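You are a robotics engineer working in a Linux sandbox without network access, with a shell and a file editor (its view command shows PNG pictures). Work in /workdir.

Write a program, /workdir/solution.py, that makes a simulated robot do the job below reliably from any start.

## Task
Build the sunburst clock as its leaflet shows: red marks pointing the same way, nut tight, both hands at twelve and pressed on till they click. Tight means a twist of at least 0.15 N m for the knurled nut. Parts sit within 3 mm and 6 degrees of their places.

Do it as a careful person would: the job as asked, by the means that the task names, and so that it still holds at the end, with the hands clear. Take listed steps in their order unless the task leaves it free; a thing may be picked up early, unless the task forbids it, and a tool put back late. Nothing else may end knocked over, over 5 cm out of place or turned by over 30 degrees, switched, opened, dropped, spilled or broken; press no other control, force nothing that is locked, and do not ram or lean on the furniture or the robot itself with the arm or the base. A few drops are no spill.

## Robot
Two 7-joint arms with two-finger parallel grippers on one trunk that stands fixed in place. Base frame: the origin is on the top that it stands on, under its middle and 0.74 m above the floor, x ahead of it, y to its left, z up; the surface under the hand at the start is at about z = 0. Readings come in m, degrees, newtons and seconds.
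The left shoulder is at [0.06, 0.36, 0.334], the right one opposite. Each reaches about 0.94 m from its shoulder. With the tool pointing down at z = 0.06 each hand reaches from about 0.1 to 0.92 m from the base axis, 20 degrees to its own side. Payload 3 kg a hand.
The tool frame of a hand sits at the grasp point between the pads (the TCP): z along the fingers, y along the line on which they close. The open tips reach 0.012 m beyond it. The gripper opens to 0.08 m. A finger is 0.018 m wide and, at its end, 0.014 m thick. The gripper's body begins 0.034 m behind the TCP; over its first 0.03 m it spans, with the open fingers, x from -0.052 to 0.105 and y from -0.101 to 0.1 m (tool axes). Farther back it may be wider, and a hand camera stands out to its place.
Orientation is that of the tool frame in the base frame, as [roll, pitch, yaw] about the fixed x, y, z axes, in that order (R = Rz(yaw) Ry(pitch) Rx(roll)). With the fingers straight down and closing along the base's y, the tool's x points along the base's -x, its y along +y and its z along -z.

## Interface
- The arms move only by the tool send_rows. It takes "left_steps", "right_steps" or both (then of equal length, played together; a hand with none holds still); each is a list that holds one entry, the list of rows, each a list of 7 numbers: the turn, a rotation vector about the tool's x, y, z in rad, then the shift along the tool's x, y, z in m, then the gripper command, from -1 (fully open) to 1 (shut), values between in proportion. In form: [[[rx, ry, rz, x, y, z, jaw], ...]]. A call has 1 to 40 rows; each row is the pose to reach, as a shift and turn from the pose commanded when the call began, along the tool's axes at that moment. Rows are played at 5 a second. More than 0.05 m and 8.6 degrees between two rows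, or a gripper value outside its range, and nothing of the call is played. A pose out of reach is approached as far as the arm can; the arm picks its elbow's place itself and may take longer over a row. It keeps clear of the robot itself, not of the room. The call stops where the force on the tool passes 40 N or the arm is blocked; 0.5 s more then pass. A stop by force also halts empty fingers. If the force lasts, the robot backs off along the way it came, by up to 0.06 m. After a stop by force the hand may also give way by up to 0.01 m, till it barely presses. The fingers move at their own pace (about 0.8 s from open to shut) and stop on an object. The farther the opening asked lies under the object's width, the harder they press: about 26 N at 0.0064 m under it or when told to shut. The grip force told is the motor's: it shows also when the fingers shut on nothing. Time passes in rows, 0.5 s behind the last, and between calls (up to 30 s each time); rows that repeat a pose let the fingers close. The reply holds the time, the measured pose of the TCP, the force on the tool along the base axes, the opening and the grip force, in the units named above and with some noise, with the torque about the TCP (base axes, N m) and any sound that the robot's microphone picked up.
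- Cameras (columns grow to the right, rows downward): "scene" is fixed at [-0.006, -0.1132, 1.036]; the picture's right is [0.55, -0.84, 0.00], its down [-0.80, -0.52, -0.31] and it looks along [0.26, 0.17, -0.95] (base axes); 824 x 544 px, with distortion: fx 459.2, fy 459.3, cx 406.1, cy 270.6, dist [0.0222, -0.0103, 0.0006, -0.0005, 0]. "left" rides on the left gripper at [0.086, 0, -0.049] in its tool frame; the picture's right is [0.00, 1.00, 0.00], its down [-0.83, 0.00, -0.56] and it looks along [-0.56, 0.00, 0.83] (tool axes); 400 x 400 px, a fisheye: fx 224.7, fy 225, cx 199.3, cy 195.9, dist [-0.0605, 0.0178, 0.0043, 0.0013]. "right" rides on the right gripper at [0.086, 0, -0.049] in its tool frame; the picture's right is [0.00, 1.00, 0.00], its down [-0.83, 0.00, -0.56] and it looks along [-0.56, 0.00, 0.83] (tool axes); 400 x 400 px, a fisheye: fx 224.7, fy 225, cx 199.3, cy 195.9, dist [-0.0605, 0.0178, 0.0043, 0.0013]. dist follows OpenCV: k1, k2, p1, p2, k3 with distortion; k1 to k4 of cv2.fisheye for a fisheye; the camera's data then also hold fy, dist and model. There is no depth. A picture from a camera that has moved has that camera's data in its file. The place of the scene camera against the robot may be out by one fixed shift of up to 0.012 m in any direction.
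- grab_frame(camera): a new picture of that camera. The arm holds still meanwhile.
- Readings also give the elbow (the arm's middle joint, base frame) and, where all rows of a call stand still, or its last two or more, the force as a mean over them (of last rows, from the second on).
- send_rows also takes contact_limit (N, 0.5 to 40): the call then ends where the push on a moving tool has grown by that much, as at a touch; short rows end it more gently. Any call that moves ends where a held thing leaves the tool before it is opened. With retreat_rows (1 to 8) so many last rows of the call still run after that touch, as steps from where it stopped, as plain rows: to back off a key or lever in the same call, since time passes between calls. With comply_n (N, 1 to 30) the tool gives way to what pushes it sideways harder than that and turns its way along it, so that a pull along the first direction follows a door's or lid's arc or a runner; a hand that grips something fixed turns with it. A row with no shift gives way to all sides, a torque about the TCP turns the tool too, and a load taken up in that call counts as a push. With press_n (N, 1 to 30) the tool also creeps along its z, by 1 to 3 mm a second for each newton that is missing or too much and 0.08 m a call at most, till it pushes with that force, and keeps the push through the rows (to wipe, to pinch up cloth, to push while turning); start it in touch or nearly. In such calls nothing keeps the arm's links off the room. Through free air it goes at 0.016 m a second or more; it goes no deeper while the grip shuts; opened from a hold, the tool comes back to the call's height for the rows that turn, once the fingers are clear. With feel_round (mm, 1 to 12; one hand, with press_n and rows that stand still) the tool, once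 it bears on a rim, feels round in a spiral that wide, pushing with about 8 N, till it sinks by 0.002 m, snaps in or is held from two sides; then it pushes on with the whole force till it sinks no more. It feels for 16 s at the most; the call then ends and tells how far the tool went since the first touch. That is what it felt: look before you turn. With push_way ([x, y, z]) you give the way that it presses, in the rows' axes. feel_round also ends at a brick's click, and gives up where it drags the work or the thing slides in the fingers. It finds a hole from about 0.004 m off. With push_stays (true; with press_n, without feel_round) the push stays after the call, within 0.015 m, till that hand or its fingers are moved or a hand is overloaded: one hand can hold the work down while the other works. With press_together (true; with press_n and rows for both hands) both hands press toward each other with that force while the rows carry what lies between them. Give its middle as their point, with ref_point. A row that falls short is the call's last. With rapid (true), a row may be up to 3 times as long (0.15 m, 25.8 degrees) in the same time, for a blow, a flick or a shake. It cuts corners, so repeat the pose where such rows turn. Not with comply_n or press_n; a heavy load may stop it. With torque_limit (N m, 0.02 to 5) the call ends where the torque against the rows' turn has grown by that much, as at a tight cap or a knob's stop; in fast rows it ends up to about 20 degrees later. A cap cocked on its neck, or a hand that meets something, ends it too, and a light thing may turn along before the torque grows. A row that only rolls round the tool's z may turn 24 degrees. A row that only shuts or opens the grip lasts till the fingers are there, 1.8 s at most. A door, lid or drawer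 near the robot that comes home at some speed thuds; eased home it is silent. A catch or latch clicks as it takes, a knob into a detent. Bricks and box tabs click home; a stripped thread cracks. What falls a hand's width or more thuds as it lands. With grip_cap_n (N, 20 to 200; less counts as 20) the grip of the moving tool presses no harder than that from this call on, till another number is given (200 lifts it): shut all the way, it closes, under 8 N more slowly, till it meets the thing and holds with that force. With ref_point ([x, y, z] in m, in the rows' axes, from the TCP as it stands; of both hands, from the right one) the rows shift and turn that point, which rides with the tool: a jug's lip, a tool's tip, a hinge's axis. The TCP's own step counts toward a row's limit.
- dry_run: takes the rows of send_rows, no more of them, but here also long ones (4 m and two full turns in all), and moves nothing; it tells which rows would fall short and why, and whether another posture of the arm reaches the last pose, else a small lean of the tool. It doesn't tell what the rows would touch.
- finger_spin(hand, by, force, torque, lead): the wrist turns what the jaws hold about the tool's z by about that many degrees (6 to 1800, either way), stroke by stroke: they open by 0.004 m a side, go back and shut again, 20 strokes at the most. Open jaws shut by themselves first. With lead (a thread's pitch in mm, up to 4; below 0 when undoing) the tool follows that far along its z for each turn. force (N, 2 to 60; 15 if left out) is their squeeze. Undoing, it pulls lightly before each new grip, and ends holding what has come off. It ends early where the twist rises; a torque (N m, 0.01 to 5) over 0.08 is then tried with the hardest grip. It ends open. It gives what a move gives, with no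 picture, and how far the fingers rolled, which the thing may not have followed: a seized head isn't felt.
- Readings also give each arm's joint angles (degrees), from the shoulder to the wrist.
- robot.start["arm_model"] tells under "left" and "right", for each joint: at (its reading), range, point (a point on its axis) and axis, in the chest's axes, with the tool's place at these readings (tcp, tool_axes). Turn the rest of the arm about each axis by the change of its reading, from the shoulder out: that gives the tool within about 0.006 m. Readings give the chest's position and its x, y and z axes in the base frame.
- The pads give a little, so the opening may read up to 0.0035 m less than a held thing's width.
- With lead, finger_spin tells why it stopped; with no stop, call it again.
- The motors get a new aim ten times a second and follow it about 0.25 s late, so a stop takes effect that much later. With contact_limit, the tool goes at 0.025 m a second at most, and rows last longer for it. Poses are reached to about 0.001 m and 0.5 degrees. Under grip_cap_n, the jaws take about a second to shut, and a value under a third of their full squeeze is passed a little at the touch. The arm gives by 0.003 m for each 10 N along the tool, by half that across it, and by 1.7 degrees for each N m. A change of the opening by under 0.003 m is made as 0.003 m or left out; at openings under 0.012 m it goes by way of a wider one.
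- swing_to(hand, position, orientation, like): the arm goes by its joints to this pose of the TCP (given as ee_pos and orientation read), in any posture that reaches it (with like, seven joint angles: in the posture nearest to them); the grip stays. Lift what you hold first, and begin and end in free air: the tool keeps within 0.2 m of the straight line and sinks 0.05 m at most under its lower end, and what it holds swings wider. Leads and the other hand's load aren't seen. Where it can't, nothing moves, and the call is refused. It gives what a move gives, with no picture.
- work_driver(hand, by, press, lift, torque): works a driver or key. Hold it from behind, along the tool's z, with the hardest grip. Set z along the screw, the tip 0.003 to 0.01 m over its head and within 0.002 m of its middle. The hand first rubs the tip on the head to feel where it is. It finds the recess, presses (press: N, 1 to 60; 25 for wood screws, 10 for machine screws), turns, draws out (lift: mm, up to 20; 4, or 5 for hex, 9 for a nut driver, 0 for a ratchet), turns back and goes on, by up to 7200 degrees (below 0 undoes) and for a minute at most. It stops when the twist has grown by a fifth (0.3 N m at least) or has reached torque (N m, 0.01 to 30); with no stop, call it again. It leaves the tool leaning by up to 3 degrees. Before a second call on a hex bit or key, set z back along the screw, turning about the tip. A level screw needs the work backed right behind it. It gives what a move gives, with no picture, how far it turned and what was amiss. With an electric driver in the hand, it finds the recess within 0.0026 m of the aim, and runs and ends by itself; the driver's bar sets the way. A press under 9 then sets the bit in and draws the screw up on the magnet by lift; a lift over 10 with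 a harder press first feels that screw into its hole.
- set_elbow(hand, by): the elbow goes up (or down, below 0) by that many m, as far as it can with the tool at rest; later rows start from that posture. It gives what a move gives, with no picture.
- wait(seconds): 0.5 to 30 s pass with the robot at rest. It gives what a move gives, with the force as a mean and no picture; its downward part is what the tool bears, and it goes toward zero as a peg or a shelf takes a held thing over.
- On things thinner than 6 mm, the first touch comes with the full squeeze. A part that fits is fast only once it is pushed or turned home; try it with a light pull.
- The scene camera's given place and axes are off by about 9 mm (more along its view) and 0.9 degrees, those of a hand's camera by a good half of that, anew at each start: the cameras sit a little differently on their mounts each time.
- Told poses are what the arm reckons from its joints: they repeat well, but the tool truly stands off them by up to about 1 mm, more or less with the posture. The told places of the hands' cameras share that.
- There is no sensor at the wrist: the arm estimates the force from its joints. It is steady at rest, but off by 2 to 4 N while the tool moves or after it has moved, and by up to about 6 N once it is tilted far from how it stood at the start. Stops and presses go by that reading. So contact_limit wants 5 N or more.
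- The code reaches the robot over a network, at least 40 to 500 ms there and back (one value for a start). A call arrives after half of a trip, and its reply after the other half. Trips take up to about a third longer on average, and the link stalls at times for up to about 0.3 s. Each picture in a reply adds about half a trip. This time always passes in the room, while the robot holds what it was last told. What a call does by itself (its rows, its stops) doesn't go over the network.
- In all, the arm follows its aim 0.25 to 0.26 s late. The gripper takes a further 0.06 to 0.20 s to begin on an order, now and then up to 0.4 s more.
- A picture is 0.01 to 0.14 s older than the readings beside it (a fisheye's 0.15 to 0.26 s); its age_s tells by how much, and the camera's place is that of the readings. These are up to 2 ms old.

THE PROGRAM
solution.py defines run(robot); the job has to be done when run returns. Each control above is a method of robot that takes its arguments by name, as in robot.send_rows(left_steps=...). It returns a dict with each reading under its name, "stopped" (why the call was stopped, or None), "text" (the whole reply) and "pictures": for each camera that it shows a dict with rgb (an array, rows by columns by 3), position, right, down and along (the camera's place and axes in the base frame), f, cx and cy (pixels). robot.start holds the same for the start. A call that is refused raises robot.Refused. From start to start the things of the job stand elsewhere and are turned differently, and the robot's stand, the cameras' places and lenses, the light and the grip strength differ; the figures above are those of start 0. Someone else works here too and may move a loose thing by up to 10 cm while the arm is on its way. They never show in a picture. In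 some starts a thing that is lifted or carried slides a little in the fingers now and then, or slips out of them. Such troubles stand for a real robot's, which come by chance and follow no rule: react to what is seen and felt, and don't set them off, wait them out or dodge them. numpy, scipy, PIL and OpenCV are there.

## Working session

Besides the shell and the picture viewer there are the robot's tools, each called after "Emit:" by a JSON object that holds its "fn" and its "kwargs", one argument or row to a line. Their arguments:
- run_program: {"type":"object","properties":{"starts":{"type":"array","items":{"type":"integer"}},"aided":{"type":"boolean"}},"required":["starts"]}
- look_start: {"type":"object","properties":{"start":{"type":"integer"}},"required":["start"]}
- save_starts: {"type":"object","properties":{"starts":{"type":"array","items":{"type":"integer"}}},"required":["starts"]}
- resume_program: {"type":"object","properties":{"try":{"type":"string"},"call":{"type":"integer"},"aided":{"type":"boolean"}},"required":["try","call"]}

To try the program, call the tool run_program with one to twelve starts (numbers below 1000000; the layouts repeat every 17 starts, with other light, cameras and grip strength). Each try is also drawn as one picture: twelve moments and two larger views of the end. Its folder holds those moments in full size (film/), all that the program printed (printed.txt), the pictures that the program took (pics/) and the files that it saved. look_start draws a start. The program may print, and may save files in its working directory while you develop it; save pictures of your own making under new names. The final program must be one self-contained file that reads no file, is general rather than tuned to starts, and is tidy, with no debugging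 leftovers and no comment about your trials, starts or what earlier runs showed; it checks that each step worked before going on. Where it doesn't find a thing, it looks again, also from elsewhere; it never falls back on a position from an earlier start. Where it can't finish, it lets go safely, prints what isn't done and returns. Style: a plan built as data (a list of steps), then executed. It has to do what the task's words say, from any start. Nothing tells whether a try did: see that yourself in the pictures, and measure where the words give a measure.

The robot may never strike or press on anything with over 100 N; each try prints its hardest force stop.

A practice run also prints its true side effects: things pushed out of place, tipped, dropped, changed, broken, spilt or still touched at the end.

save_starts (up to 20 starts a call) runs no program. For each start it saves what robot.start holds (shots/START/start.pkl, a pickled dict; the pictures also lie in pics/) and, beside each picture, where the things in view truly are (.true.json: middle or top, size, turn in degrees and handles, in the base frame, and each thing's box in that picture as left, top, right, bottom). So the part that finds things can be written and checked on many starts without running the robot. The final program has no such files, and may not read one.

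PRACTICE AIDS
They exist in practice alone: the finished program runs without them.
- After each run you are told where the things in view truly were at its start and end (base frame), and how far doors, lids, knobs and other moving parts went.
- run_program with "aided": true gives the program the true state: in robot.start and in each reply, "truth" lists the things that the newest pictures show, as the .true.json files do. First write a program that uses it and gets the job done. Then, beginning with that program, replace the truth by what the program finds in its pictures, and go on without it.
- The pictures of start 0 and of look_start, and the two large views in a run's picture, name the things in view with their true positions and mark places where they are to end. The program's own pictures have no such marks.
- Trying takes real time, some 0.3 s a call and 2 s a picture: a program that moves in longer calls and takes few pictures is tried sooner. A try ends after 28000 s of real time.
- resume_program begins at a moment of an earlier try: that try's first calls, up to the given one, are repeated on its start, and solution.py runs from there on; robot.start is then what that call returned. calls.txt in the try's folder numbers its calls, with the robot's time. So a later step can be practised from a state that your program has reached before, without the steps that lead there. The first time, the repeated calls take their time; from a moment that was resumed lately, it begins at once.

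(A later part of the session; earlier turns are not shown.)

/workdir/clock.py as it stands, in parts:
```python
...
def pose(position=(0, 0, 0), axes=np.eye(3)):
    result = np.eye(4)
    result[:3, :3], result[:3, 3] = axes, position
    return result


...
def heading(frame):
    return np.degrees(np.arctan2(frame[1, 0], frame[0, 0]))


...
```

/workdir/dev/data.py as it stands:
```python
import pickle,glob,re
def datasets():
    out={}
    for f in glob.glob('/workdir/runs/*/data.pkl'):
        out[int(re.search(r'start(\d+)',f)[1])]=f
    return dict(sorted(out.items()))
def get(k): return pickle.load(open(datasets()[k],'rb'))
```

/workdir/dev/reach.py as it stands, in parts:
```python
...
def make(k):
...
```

```bash
cd /workdir; cat src/c_*.py; cat dev/probe.py dev/probe3.py
```

```text
# ---------------------------------------------------------------- pictures

CAMERA = pose((0.086, 0, -0.049), np.array([[0, -0.8267, -0.5626], [1, 0, 0], [0, -0.5626, 0.8267]]))
PICTURE_RADIUS = 226


class Mount:
    """How a hand camera truly sits, against the place that is told for it."""

    def __init__(self):
        self.error = np.eye(4)
        self.calibrated = False


def camera_at(place, yaw, tilt):
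    """The tool pose that puts the camera at this place."""
    return shift(*place) @ downward(yaw, tilt) @ shift(*-CAMERA[:3, 3])


def camera_on(target, distance, yaw, tilt):
    """The tool pose that has the target in the middle of the picture."""
    return camera_at(target - distance * (downward(yaw, tilt) @ CAMERA)[:3, 2], yaw, tilt)


def unit(vectors):
    return vectors / np.maximum(norm(vectors, axis=-1, keepdims=True), 1e-12)


def log_colour(colours):
    return np.log(np.maximum(colours, 0) + 10)


def gripper_boxes(gap):
    """Lowest and highest corners, in the tool's frame, of the boxes that cover the gripper."""
    boxes = [[(-0.05, -0.11, -0.2), (0.031, 0.11, -0.033)]]
    for way, (wide, thick, low, high) in product((1, -1), ((0.01, 0.016, -0.02, 0.0125), (0.012, 0.03, -0.04, -0.01))):
        boxes.append(np.sort([(-wide, way * (gap / 2 + 0.001), low), (wide, way * (gap / 2 + thick), high)], 0))
    return np.array(boxes)


class View:
    """One picture of a hand camera."""

    def __init__(self, picture, mount, gap, held=None):
        self.mount, self.gap, self.held = mount, gap, held
        axes = np.stack([picture["right"], picture["down"], picture["along"]], 1)
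        self.told = pose(picture["position"], Rotation.from_matrix(axes).as_matrix())
        self.tool = self.told @ inv(CAMERA)
        self.image = cv2.GaussianBlur(np.asarray(picture["rgb"], np.float32), (0, 0), 0.6)
        self.centre = np.array([picture["cx"], picture["cy"]])
        self.focal = np.array([picture["f"], picture["fy"]])
        self.lens = [*picture["dist"][3::-1], 1.0]

    @property
    def camera(self):
        return self.told @ self.mount.error

    def pixels(self, points, camera=None):
        local = carry(inv(self.camera if camera is None else camera), points)
        angle = np.arctan2(norm(local[..., :2], axis=-1), local[..., 2])
        return self.centre + self.focal * unit(local[..., :2]) * (angle * np.polyval(self.lens, angle ** 2))[..., None]

    def colours(self, pixels):
        """The colours at a two-dimensional array of pixels."""
        return cv2.remap(self.image, pixels.astype(np.float32), None, cv2.INTER_CUBIC)

    def shows(self, points):
        """Which points lie within the picture and not behind the gripper."""
        pixels = self.pixels(points)
        seen = ((pixels > 4) & (pixels < np.array(self.image.shape[1::-1]) - 5)).all(-1)
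        seen &= norm(pixels - self.centre, axis=-1) < PICTURE_RADIUS
        eye = carry(inv(self.tool), self.camera[:3, 3])
        sight = carry(inv(self.tool), points) - eye + 1e-9
        doubt = 0.0 if self.mount.calibrated else 0.006
        for low, high in gripper_boxes(self.gap):
            a, b = (low - doubt - eye) / sight, (high + doubt - eye) / sight
            seen &= np.minimum(a, b).max(-1).clip(0) > np.maximum(a, b).min(-1).clip(None, 1)
        return seen


# ---------------------------------------------------------------- fitting an outline

PROFILE_STEP = 0.25
WEAKEST_EDGE = 0.07

# Pieces of the outline, their points in the part's frame, where each was seen, and its normal there.
Matches = namedtuple("Matches", "pieces points pixels normals found")


def match_edges(view, shape, where, reach, covers):
    """Looks for each visible piece of the outline within reach pixels of where it should be."""
    edges, eye = shape.edges, carry(inv(where), view.camera[:3, 3])
    outward = unit(np.cross(edges.tangents, eye - edges.points))
    points = edges.points + outward * edges.bulge[:, None, None]
    wall = np.cross(edges.tangents[:, 1], (0, 0, 1))
    keep = edges.facing * (wall * (eye - points[:, 1])).sum(1) >= 0
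    keep &= ~shape.hides(points[:, 1] + wall * 0.8 * MM, eye)
    for side in (-1, 1):
        probes = carry(where, points[:, 1 + side] + outward[:, 1] * (side + 0.5) * 0.6 * MM)
        keep &= view.shows(probes)
        for cover in covers:
            keep &= ~cover.shape.hides(carry(inv(cover.pose), probes), carry(inv(cover.pose), view.camera[:3, 3]))
    points, count = points[keep], keep.sum()
    if not count:
        return Matches(np.zeros(0, int), np.zeros((0, 3)), np.zeros((0, 2)), np.zeros((0, 2)), np.zeros(0, bool))

    pixels = view.pixels(carry(where, points))
    along = unit(view.pixels(carry(where, points + 1e-5 * edges.tangents[keep])) - pixels)
    normals = np.stack([-along[..., 1], along[..., 0]], -1)
    offsets = np.arange(-reach - 2.5, reach + 2.6, PROFILE_STEP)
    profiles = view.colours((pixels[:, :, None] + normals[:, :, None] * offsets[:, None]).reshape(3 * count, -1, 2))
    profiles = profiles.reshape(count, 3, -1, 3).mean(1)

    rows, logs = np.arange(count), log_colour(profiles)
    tones = np.array([TONES[tone] for tone in edges.tone[keep]])
    steps = np.einsum("nkc,nc->nk", logs[:, 5:-15] - logs[:, 15:-5], tones)
    best = (steps * np.exp(-0.4 * (offsets[10:-10] / reach) ** 2)).argmax(1)
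    near = profiles[rows[:, None], best[:, None] + np.arange(21)]
    slopes = np.einsum("nkc,nc->nk", near[:, :-6] - near[:, 6:], near[:, 5] - near[:, 15])
    peak = slopes[:, 1:-1].argmax(1) + 1
    a, b, c = (slopes[rows, peak + k] for k in (-1, 0, 1))
    offset = offsets[best + peak + 3] + PROFILE_STEP * np.clip((a - c) / np.minimum(a - 2 * b + c, -1e-6) / 2, -1, 1)
    found = (steps[rows, best] > WEAKEST_EDGE) & (b >= a) & (b >= c)
    return Matches(np.flatnonzero(keep), points[:, 1], pixels[:, 1] + normals[:, 1] * offset[:, None], normals[:, 1], found)


def misfit(view, matches, where, camera=None):
    """How many pixels each edge that was found lies off the outline."""
    off = view.pixels(carry(where, matches.points), camera) - matches.pixels
    return (off * matches.normals).sum(1)[matches.found]


def settle(residuals, spread, start, scale):
    """Robust least squares for numbers that are expected within spread of zero."""
    x = np.array(start, float)
    for _ in range(4):
        off = residuals(x)
        rates = np.stack([residuals(x + 1e-6 * step) - off for step in np.eye(len(x))], 1) / 1e-6
        weighted = rates.T / (scale ** 2 + off ** 2) / 2
        x -= np.linalg.solve(weighted @ rates + np.diag(spread ** -2.0), weighted @ off + x / spread ** 2)
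    return x


def leeway(across, up, tilt, spin):
    """How far a pose may be off: across and up in mm, tilt and spin in degrees."""
    return np.r_[np.array([across, across, up]) * MM, np.radians([tilt, tilt, spin])]


def fit(shape, views, guess, spread, reach=4.0, covers=lambda view, where: (), carrier=lambda view: np.eye(4)):
    """The part near a guessed pose; its quality is the share of its visible outline that was found."""
    x = np.zeros(6)
    for span in [r for r in (12.0, 8.0, 6.0, 4.0, 3.0, 2.0, 1.5, 1.5) if r <= reach]:
        places = [carrier(view) @ guess for view in views]
        matches = [match_edges(view, shape, place @ twist(x), span, covers(view, place @ twist(x)))
                   for view, place in zip(views, places)]

        def residuals(change):
            moved = twist(change)
            return np.concatenate([misfit(v, m, p @ moved) for v, m, p in zip(views, matches, places)])

        x = settle(residuals, spread, x, span / 4)
    visible = sum(len(m.found) for m in matches)
    quality = (abs(residuals(x)) < 0.8).sum() / max(visible, len(shape.edges.bulge) / 6)
    thing = Thing(shape, guess @ twist(x), quality)
    thing.matches = matches
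    return thing


def calibrate(views, backs):
    """The mount's error and the back's pose that explain all views, and how many pixels the worst is off."""
    mount = views[0].mount
    first, x = level(backs[0].pose, 0.0), np.zeros(12)
    matches = [back.matches[0] for back in backs]

    def misfits(change):
        where = first @ twist(change[6:])
        return [misfit(view, m, where, view.told @ mount.error @ twist(change[:6])) for view, m in zip(views, matches)]

    for scale in (8.0, 2.0, 0.5, 0.4):
        x = settle(lambda change: np.concatenate(misfits(change)),
                   np.r_[leeway(8, 8, 1, 1), leeway(20, 1, 0.3, 3)], x, scale)
    return mount.error @ twist(x[:6]), first @ twist(x[6:]), max(np.median(abs(off)) for off in misfits(x))


# ---------------------------------------------------------------- searching the table

DIRECTIONS = 16
ROSE = np.array([(np.cos(a), np.sin(a)) for a in np.arange(DIRECTIONS) * 2 * np.pi / DIRECTIONS], np.float32)


def edge_evidence(view, grid, z, tone, facing):
    """For each direction and each place at height z: how much it looks like such an edge, and if it is seen."""
    points = np.dstack([grid, np.full(grid.shape[:2], z)])
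    pixels = view.pixels(points)
    shade = cv2.GaussianBlur(log_colour(view.colours(pixels)) @ np.float32(TONES[tone]), (0, 0), 0.8)
    slope = -np.dstack(np.gradient(shade))
    stretch = 1 / np.maximum(norm(np.gradient(pixels, axis=0), axis=2), 0.3).clip(None, 1)
    size = norm(slope, axis=2) + 1e-6
    strength = np.clip(size * stretch / 0.04 - 0.4, 0, 1)
    agreement = np.clip((slope @ ROSE.T) / size[..., None] * 5 - 3.8, 0, 1) * strength[..., None]
    agreement = cv2.blur(cv2.dilate(agreement.astype(np.float32), np.ones((3, 3))), (3, 3))
    seen = view.shows(points)[..., None] & (facing * ((view.camera[:2, 3] - grid) @ ROSE.T) >= 0)
    return np.moveaxis([(agreement - 0.35) * seen, seen], -1, 1).astype(np.float32)


def search(shape, views, centre, extent, z, cell, count, headings=None, vacant=lambda places: True):
    """The likeliest poses of a part that lies flat at height z, within extent of the centre."""
    edges = shape.edges
    pick = np.linspace(0, len(edges.bulge) - 1, min(len(edges.bulge), 160)).astype(int)
    outward = unit(np.cross(edges.tangents[pick, 1], (0, 0, 1)))
    points = edges.points[pick, 1] + outward * edges.bulge[pick, None]
    layers = list(zip(np.round(points[:, 2] / (2 * cell)) * 2 * cell + z, edges.tone[pick], edges.facing[pick]))
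    radius = norm(points[:, :2], axis=1).max()
    border, size = int(radius / cell) + 2, (np.broadcast_to(extent, 2) / cell).astype(int)
    grid = np.dstack(np.meshgrid(*(c + np.arange(-n - border, n + border + 1) * cell
                                   for c, n in zip(centre, size)), indexing="ij"))
    evidence = {}
    for layer in set(layers):
        votes, voters = sum(edge_evidence(view, grid, *layer) for view in views)
        evidence[layer] = votes / np.maximum(voters, 1) ** 0.75
    best, best_heading = np.full(2 * size + 1, -np.inf), np.zeros(2 * size + 1)
    for angle in np.arange(*(headings or (0, 360 / shape.symmetry)), np.degrees(2 * cell / radius)):
        cells = np.round(spun(points[:, :2], angle) / cell).astype(int) + border
        ways = (spun(outward[:, :2], angle) @ ROSE.T).argmax(1)
        score = np.zeros(best.shape, np.float32)
        for layer, (i, j), way in zip(layers, cells, ways):
            score += evidence[layer][way, i:i + best.shape[0], j:j + best.shape[1]]
        best_heading[score > best] = angle
        best = np.maximum(best, score)
    grid = grid[border:-border, border:-border]
    peaks = np.argwhere((best > 0) & (best == cv2.dilate(best, np.ones((9, 9)))) & vacant(grid))
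    peaks = peaks[np.argsort(-best[tuple(peaks.T)])][:count]
    return [shift(*grid[i, j], z) @ turn("z", best_heading[i, j]) for i, j in peaks]


import sys; sys.path[:0]=['/workdir','/workdir/dev']
from clock import *
import pickle
np.set_printoptions(precision=1,suppress=True,linewidth=200)
def parts(room,side,q):
    c=ball_centres(link_frames(side,q)); r=BALLS[:,4]; a,b=SELF_PAIRS
    own=norm(c[a]-c[b],axis=1)-r[a]-r[b]; i=own.argmin()
    o=SIDES[1-SIDES.index(side)]; oc=ball_centres(link_frames(o,room.postures[o]))
    m=BALL_LINK>=2
    D=(norm(c[:,None]-oc,axis=2)-r[:,None]-r)+~m[:,None]; k=np.unravel_index(D.argmin(),D.shape)
    T=(norm(c[:,None]-TRUNK[:,:3],axis=2)-r[:,None]-TRUNK[:,3])+~m[:,None]; l=np.unravel_index(T.argmin(),T.shape)
    return f'own {own[i]*1e3:.0f} (L{BALL_LINK[a[i]]}#{a[i]}-L{BALL_LINK[b[i]]}#{b[i]}) other {D[k]*1e3:.0f} (L{BALL_LINK[k[0]]}#{k[0]}-L{BALL_LINK[k[1]]}#{k[1]}) trunk {T[l]*1e3:.0f} (L{BALL_LINK[l[0]]}#{l[0]}-#{l[1]})'
def try_swing(robot,arm,q):
    tool=tool_of(arm.side,q)
    try: arm.read(robot.swing_to(hand=arm.side,position=tool[:3,3].tolist(),like=q.tolist(),orientation=Rotation.from_matrix(tool[:3,:3]).as_euler('xyz',degrees=True).tolist())); return True
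    except robot.Refused as e: return False
def probe(robot,job,side,q,way=None,park=0):
    arm=job.arms[side]; room=job.room; q=np.array(q,float); job.other(arm).park(PARKED[park]); arm.set_jaw(.025)
    low=tool_of(side,q); qs=[q]
    for k in range(1,21): qs.append(follow(side,qs[-1][None],lifted(low,.012*k))[0])
    qs=[p for p in qs if range_left(p).min()>1]
    print('##',side,q,'tcp',low[:3,3]*1e3,len(qs))
    for top in range(len(qs)-1,-1,-4):
        try: arm.swing(qs[top]); break
        except Setback as e: print(' top',top,e,parts(room,side,qs[top]))
    else: return
    last=None
    for k in range(top-1,-1,-1):
        if not try_swing(robot,arm,qs[k]):
            print(' accepted',k+1,parts(room,side,qs[k+1])); print(' refused ',k,parts(room,side,qs[k])); break
    else: print(' all accepted',parts(room,side,q))
    st=arm.glide(lifted(low,-.02),.008,contact_limit=8)
    print(' rows:',st,(arm.tool[:3,3]-lifted(low,-.02)[:3,3])*1e3,arm.posture,parts(room,side,arm.posture))
    if way is not None:
        for k in range(14):
            g=shift(*way)@arm.aim; st=arm.glide(g,contact_limit=8)
            if st or not arm.at(g):
                print(' lateral',k,st,(arm.tool[:3,3]-g[:3,3])*1e3,arm.force,parts(room,side,arm.posture),[l for l in arm.reply['text'].split('\n') if not l.startswith(('left','right','chest','t:'))]); break
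        else: print(' lateral all',parts(room,side,arm.posture))
        arm.glide(shift(*-np.array(way)*k)@arm.aim)
    print(' swing out of there:',try_swing(robot,arm,qs[top]))
    arm.glide(lifted(low,.012*top)); 
def run(robot):
    job=Job(robot); job.room.leaflet=shift(.523,-.035)
    for a in job.arms.values(): a.rise(.03)
    for side,q,way in [('left',[62,35,18,115,-10,24,-30],(-.003,-.002,0)),('left',[49,43,32,103,-10,45,73],None),('right',[23,14,43,165,144,-24,-160],None),
        ('right',[-42,15,51,155,142,-19,77],None),('right',[75,36,1,119,-15,-6,-169],(-.003,.002,0)),('left',[38,26,43,138,-40,28,-143],(-.003,.003,0)),('right',[-8,13,6,164,-66,-3,20],(-.004,0,0))]:
        try: probe(robot,job,side,q,way)
        except Setback as e: print('setback',e)
from probe2 import *
import re,clock
def run(robot):
    job=Job(robot); job.room.leaflet=shift(.563,.08); rng=np.random.default_rng(1); data=[]
    for a in job.arms.values(): a.rise(.03)
    L,R=job.arms['left'],job.arms['right']; target=np.array([.06,-.36])
    for arm,bearing,rel,park in [(R,97,180,0),(R,50,180,0),(R,10,180,0),(R,50,0,0),(R,97,0,0),(L,97,180,3),(L,60,180,2),(L,80,0,3),(L,60,90,2),(L,60,-90,2)]:
        job.other(arm).park(PARKED[park]); u=spun((1,0),bearing); base_tilt=-15 if rel==180 else 30 if rel==0 else 0
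        def at(d,yaw,tilt,z=0): return shift(*(target+u*d),z)@grip_at(0,0,0,bearing+rel+yaw,tilt,0,0).tool
        best=(np.inf,None)
        for d in (.15,.16,.175,.19,.22,.25):
            if best[1] is None: best=job.room.best_posture(arm.side,[at(d,0,base_tilt,.012),at(d+.04,0,base_tilt,.06)],arm.posture)
        try:
            if best[1] is None: raise Setback('no posture')
            arm.swing(best[1])
        except Setback as e: print(arm.side,bearing,rel,e); continue
        print(arm.side,bearing,rel,arm.posture)
        for tilt in ((-28,-24,-20,-15,-10,0) if rel==180 else (0,15,30,38,45,52) if rel==0 else (-15,0,30)):
            row=[]
            for yaw in (-45,-30,-15,0,15,30,45):
                d0=.25 if abs(rel)==90 or (rel==0 and tilt<20) else .2; st=(d0-.083)/39
                stops=[at(d0-st*k,yaw,tilt) for k in range(40)]
                t=dry(robot,arm,stops)['text']; m=re.search(r'\(row (\d+): ([^;]*); short by ([\d.]+) m and ([\d.]+)',t)
                if not m: row.append('  all   '); continue
                k=int(m[1]); q=arm.posture[None]
                for s in between(arm.aim,stops[0],.02)+stops[:k]: q=follow(arm.side,q,s)
                data.append(dict(side=arm.side,row=k,why=m[2],short=float(m[3]),tool=stops[k-1],u=u,q=q[0],other=job.other(arm).posture.copy(),target=target))
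                row.append(f"{(d0-st*(k-1))*1e3:4.0f}+{float(m[3])*1e3:<2.0f}{'B' if 'body' in m[2] else 'O' if 'other' in m[2] else 'j'}")
            print(f'{tilt:4d}',' '.join(row))
        arm.rise(.05)
    pickle.dump(data,open('guard.pkl','wb'))
```

View /workdir/start0/pics/000_scene.png

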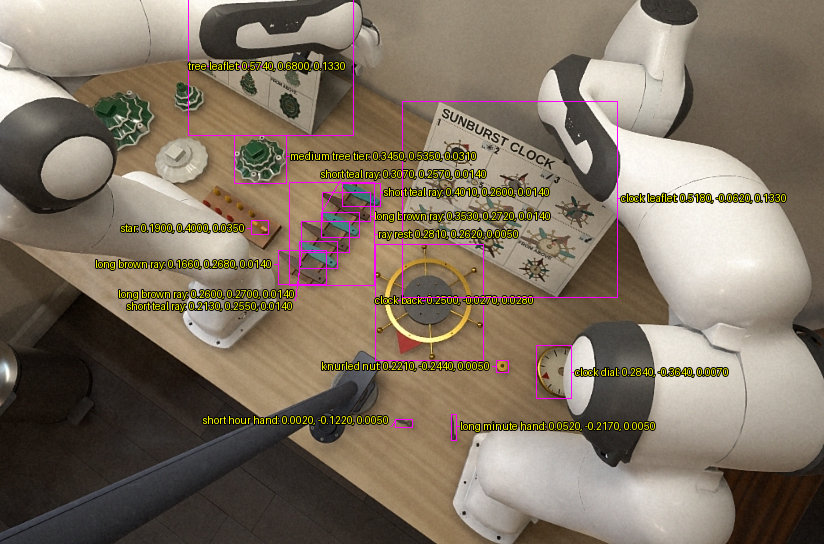

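```bash
cd /workdir; cat dev/pv.py dev/probe2.py dev/t9.py; ls shots runs; grep -n "==" runs/015_start7/log.txt; cat runs/015_start7/printed.txt
```

```text
import sys,time; sys.path[:0]=['/workdir','/workdir/dev']
from clock import *
from data import *
from PIL import Image
np.set_printoptions(precision=2,suppress=True,linewidth=200)
def grid(ims,cols,out='/workdir/dev/v.png'):
    ims=list(ims)
    while len(ims)%cols: ims.append(np.zeros_like(ims[0]))
    Image.fromarray(np.vstack([np.hstack(ims[i:i+cols]) for i in range(0,len(ims),cols)])).save(out)
def true_pose(t):
    n=t['name']; c=t['centre']; z=t['foot_top_z'][0]
    if 'ray' in n and 'rest' not in n: return shift(c[0],c[1],z)@turn('z',t['yaw'])@shift(-.006 if 'brown' in n else .008)
    off={'clock back':-.0103,'short hour hand':-.014,'long minute hand':-.0215,'clock leaflet':-.0965}.get(n,0)
    return shift(c[0],c[1],z)@turn('z',t['yaw']+90)@shift(off)
SH={'clock back':BACK,'short hour hand':HOUR_HAND,'long minute hand':MINUTE_HAND,'clock leaflet':LEAFLET,'clock dial':DIAL,'knurled nut':NUT,'long brown ray':BROWN_RAY,'short teal ray':TEAL_RAY}
def views(d,mounts=None):
    mounts=mounts or {s:Mount() for s in SIDES}; out=[]
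    for s in d['shots']:
        v=View(s['pic'],mounts[s['side']],s['gap']); v.tag=s['tag']; v.side=s['side']; v.truth=s['truth']; v.raw=s['pic']['rgb']; out.append(v)
    return out
def tr(v,name,d=None):
    L=[t for t in v.truth if t['name']==name] or ([t for t in d['truth'] if t['name']==name] if d else [])
    return [true_pose(t) for t in L]
def err(A,B):
    return np.r_[(A[:3,3]-B[:3,3])*1e3,wrap(heading(A)-heading(B)),lean(A)]
def overlay(v,m,where,s=2,crop=None,size=None):
    im=cv2.resize(getattr(v,'raw',np.clip(v.image,0,255).astype(np.uint8)),None,fx=s,fy=s,interpolation=cv2.INTER_CUBIC)
    px=v.pixels(carry(where,m.points)); r=((px-m.pixels)*m.normals).sum(1)
    for p,q,f,e in zip(px,m.pixels,m.found,r):
        col=(0,255,0) if f and abs(e)<.8 else (255,0,255) if f else (0,80,255)
        cv2.circle(im,tuple(np.round((p+.5)*s-.5).astype(int)),1,col,-1)
        if f and abs(e)>=.8: cv2.line(im,tuple(np.round((p+.5)*s-.5).astype(int)),tuple(np.round((q+.5)*s-.5).astype(int)),col,1)
    if crop:
        c=((px.max(0)+px.min(0))/2*s).astype(int) if len(px) else np.array([200*s]*2); h=crop*s//2
        im=np.pad(im,((h,h),(h,h),(0,0)))[c[1]:c[1]+2*h,c[0]:c[0]+2*h].copy()
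    return im
import pickle
def cviews(k):
    d=get(k); V=views(d); C=pickle.load(open('/workdir/dev/cals.pkl','rb'))
    for v in V: v.mount.error=C[k,v.side][0]; v.mount.calibrated=True
    return d,V
from probe import *
def dry(robot,arm,stops):
    rows=[[*map(float,untwist(inv(arm.aim)@s)[[3,4,5,0,1,2]]),0.3] for s in stops]
    return robot.dry_run(**{arm.side+'_steps':[rows]})
def run(robot):
    job=Job(robot); job.room.leaflet=shift(.563,.08)
    for a in job.arms.values(): a.rise(.03)
    L,R=job.arms['left'],job.arms['right']
    L.park()
    for q in ([-50,-8,0,120,0,50,-45],[-20,-8,-45,120,0,50,-45],[15,-8,-85,120,0,50,-45],[20,-25,-95,120,-20,60,-45]):
        print('park',try_swing(robot,L,np.array(q,float)),L.posture,L.tool[:3,3]*1e3)
    ray=shift(.204,.346,.01)@turn('z',80)
    g=ray@grip_at(-.054,0,0,180,30,0,0).tool
    st=shift(.07,-.02,.06)@g
    R.set_jaw(.025); R.swing_to(st); print(R.posture,parts(job.room,'right',R.posture))
    first=True
    for x,tilt,ln in product((-.054,-.043,-.025,0),(0,15,30,38),(0,10,20)):
        g=ray@shift(x)@turn('x',ln)@shift(-x)@grip_at(x,0,0,180,tilt,0,0).tool
        stops=[shift(.07-.005*k)@g for k in range(17)]
        r=dry(robot,R,stops)
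        if first: print({k:v for k,v in r.items() if k!='pictures'}); first=False
        q=R.posture[None]
        for s in between(R.aim,stops[0],.02): q=follow('right',q,s)
        out=[]
        for s in stops: q=follow('right',q,s); out.append(parts(job.room,'right',q[0]))
        print(x,tilt,ln,repr(r['text'][:400])); print('   ',' | '.join(o.split('other')[1].split('trunk')[0] for o in out[6::2]))
from probe import *
from scipy.optimize import least_squares
D=[d for r in('018','019') for d in pickle.load(open(f'/workdir/runs/{r}_start5/guard.pkl','rb')) if d['row']>1 and 'body' in d['why'] and abs(d['target'][1])>.1]
H=BALLS[BALL_LINK==TOOL]; S=[]
for d in D:
    T=shift(*(d['u']*d['short']),0)@d['tool']; c=carry(T,H[:,1:4])-np.r_[d['target'],0]
    if (norm(c[:,:2],axis=1)-H[:,4]).min()<.13 or d['u'][0]<.3: S.append(c)
S=np.array(S); print(S.shape)
def gaps(B): return (norm(S[:,:,None]-B[:,:3],axis=3)-H[:,4,None]-B[:,3])
def mk(x): return np.array([(0,0,.025,x[0]),(0,0,.07,x[1]),(0,0,.115,x[2]),(x[3],0,x[4],x[5])])
r=least_squares(lambda x:gaps(mk(x)).min((1,2))*1e3,[.103,.103,.103,-.075,.05,.11],loss='cauchy',f_scale=2)
print(r.x*1e3); g=gaps(mk(r.x)); m=g.min((1,2))*1e3
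print(np.percentile(m,[0,5,25,50,75,95,100]))
who=g.min(2).argmin(1)
for w in set(who): print(H[w,1:],np.percentile(m[who==w],[0,25,50,75,100]),(who==w).sum())
runs:
002_start8
003_start8
004_start4
005_start0
005_start12
006_start11
006_start13
006_start14
006_start15
006_start2
006_start3
006_start4
006_start5
006_start7
006_start8
007_start8
008_start8
009_start8
010_start8
011_start8
012_start8
013_start8
014_start8
015_start11
015_start5
015_start7
016_start11
017_start5
018_start5
019_start5

shots:
0
1
10
11
12
13
14
15
16
2
3
4
5
6
7
8
9
1:== 0 parts found call 0 t=0 real=0
27:== 1 long brown ray at 12 call 51 t=63.9 real=139
50:== 2 long brown ray at 4 call 77 t=124.9 real=176
74:== 3 long brown ray at 8 call 106 t=162.0 real=207
96:== 4 short teal ray at 2 call 135 t=201.4 real=241
117:== 5 short teal ray at 6 call 161 t=233.0 real=270
138:== 6 short teal ray at 10 call 187 t=265.6 real=298
160:== 7 dial on, red marks the same way call 215 t=301.2 real=332
210:== 8 nut on its thread call 321 t=460.7 real=477
244:== 9 nut tight call 350 t=495.4 real=517
3146:== 10 hour hand at twelve call 2877 t=3526.8 real=6263
3206:== 11 minute hand at twelve call 2921 t=3585.3 real=6326
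3266:== 12 hands clear call 2965 t=3641.6 real=6408
dial on, red marks the same way: the right arm refused a swing (it found no way there; nothing moved)
dial on, red marks the same way: the right arm refused a swing (it found no way there; nothing moved)
nut tight: the nut does not get tight
nut tight: the clock back moved under the hand
nut tight: the nut does not get tight
done 6412 s
```

```bash
cd /workdir; grep -l finger_spin runs/*/calls.txt runs/*/printed.txt runs/*/log.txt 2>/dev/null; for f in $(grep -l -i "roll" runs/*/printed.txt runs/*/log.txt 2>/dev/null); do echo $f; grep -i "roll" $f | head -12 | cut -c1-400; done
```

```text
runs/008_start8/calls.txt
runs/010_start8/calls.txt
runs/011_start8/calls.txt
runs/012_start8/calls.txt
runs/013_start8/calls.txt
runs/008_start8/printed.txt
runs/008_start8/printed.txt
fingers rolled: 360.0
fingers rolled: 360.0
fingers rolled: 360.0
fingers rolled: 360.0
fingers rolled: 360.0
fingers rolled: 360.0
fingers rolled: 360.0
fingers rolled: 360.0
```

```bash
cd /workdir; cat > dev/t10.py <<'E'
from reach import *
for k in range(17):
    j=make(k)
    print(k,'back',j.back[:2,3]*1e3,round(heading(j.back)),'leaf',j.room.leaflet[:2,3]*1e3,' '.join(f"{t.shape.name.split()[0][:4]}({t.pose[0,3]*1e3:.0f},{t.pose[1,3]*1e3:.0f},{heading(t.pose):.0f})" for t in j.loose if t.shape not in RAYS), 'rays', np.array([t.pose[:2,3] for t in j.loose if t.shape in RAYS]).mean(0)*1e3)
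E
cd dev; python t10.py
```

```text
0 back [260.24 -25.92] -174 leaf [421.56 -65.37] dial(284,-364,138) nut(221,-244,-96) hour(6,-135,106) minu(34,-229,35) rays [283.32 264.67]
1 back [340.8  136.43] -8 leaf [518.5 105. ] dial(409,-141,22) nut(284,-172,-10) hour(236,-90,99) minu(86,-220,108) rays [363.18 416.99]
2 back [297.   71.3] -90 leaf [577.5 -10. ] dial(482,-256,58) nut(448,-119,-166) hour(256,-187,28) minu(278,-283,-112) rays [379.47 312.83]
3 back [237.74  84.78] 83 leaf [577.5  40. ] dial(401,-168,-165) nut(172,-100,-46) hour(265,-155,-83) minu(290,-264,-7) rays [359.28 347.47]
4 back [302.08   6.24] -96 leaf [471.5 -84. ] dial(382,-277,12) nut(90,-115,159) hour(46,-247,-158) minu(251,-390,20) rays [353.16 236.49]
5 back [294.15  65.01] -17 leaf [563.51  83.68] dial(444,-258,-43) nut(312,-175,89) hour(320,-241,158) minu(215,-251,-20) rays [319.97 329.99]
6 back [340.74  98.1 ] 5 leaf [562.51  51.32] dial(359,-236,5) nut(255,-91,3) hour(102,-53,-58) minu(206,-311,147) rays [389.46 370.31]
7 back [375.71 -25.54] 3 leaf [558.51 -74.32] dial(347,-403,-31) nut(212,-57,-107) hour(152,-165,92) minu(318,-261,97) rays [438.06 252.96]
8 back [347.7    7.18] -1 leaf [570.56 -58.63] dial(466,-262,59) nut(188,-175,-107) hour(279,-169,-126) minu(384,-412,-93) rays [453.7 243.5]
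9 back [254.7  109.18] -1 leaf [506.63   1.95] dial(412,-166,-13) nut(274,-80,-24) hour(174,-132,-28) minu(237,-236,-136) rays [374.86 347.98]
10 back [354.78 100.26] -7 leaf [577.5  40. ] dial(464,-195,100) nut(222,-174,-124) hour(266,-90,160) minu(253,-319,-144) rays [357.83 365.98]
11 back [310.92  46.24] -84 leaf [522.5 -35. ] dial(383,-248,72) nut(99,-117,45) hour(167,-260,-100) minu(146,-211,51) rays [419.09 288.64]
12 back [ 337.71 -247.54] 3 leaf [ 515.51 -317.68] dial(432,-630,131) nut(304,-483,67) hour(246,-566,41) minu(123,-639,-95) rays [282.37  26.96]
13 back [416.29   2.54] -177 leaf [ 569.51 -118.32] dial(476,-233,-15) nut(283,-179,166) hour(340,-216,122) minu(293,-354,157) rays [386.11 260.47]
14 back [297.67 -31.95] 105 leaf [ 535.69 -198.1 ] dial(248,-307,-99) nut(215,-204,-50) hour(334,-210,-14) minu(448,-266,92) rays [386.96 229.46]
15 back [331.08  65.24] -96 leaf [522.5 -51. ] dial(425,-268,65) nut(301,-209,157) hour(306,-265,-54) minu(267,-353,125) rays [309.53 324.66]
16 back [295.  -51.7] -90 leaf [ 577.5 -110. ] dial(466,-336,-123) nut(119,-204,-8) hour(248,-305,-156) minu(295,-410,-37) rays [314.15 180.5 ]
```

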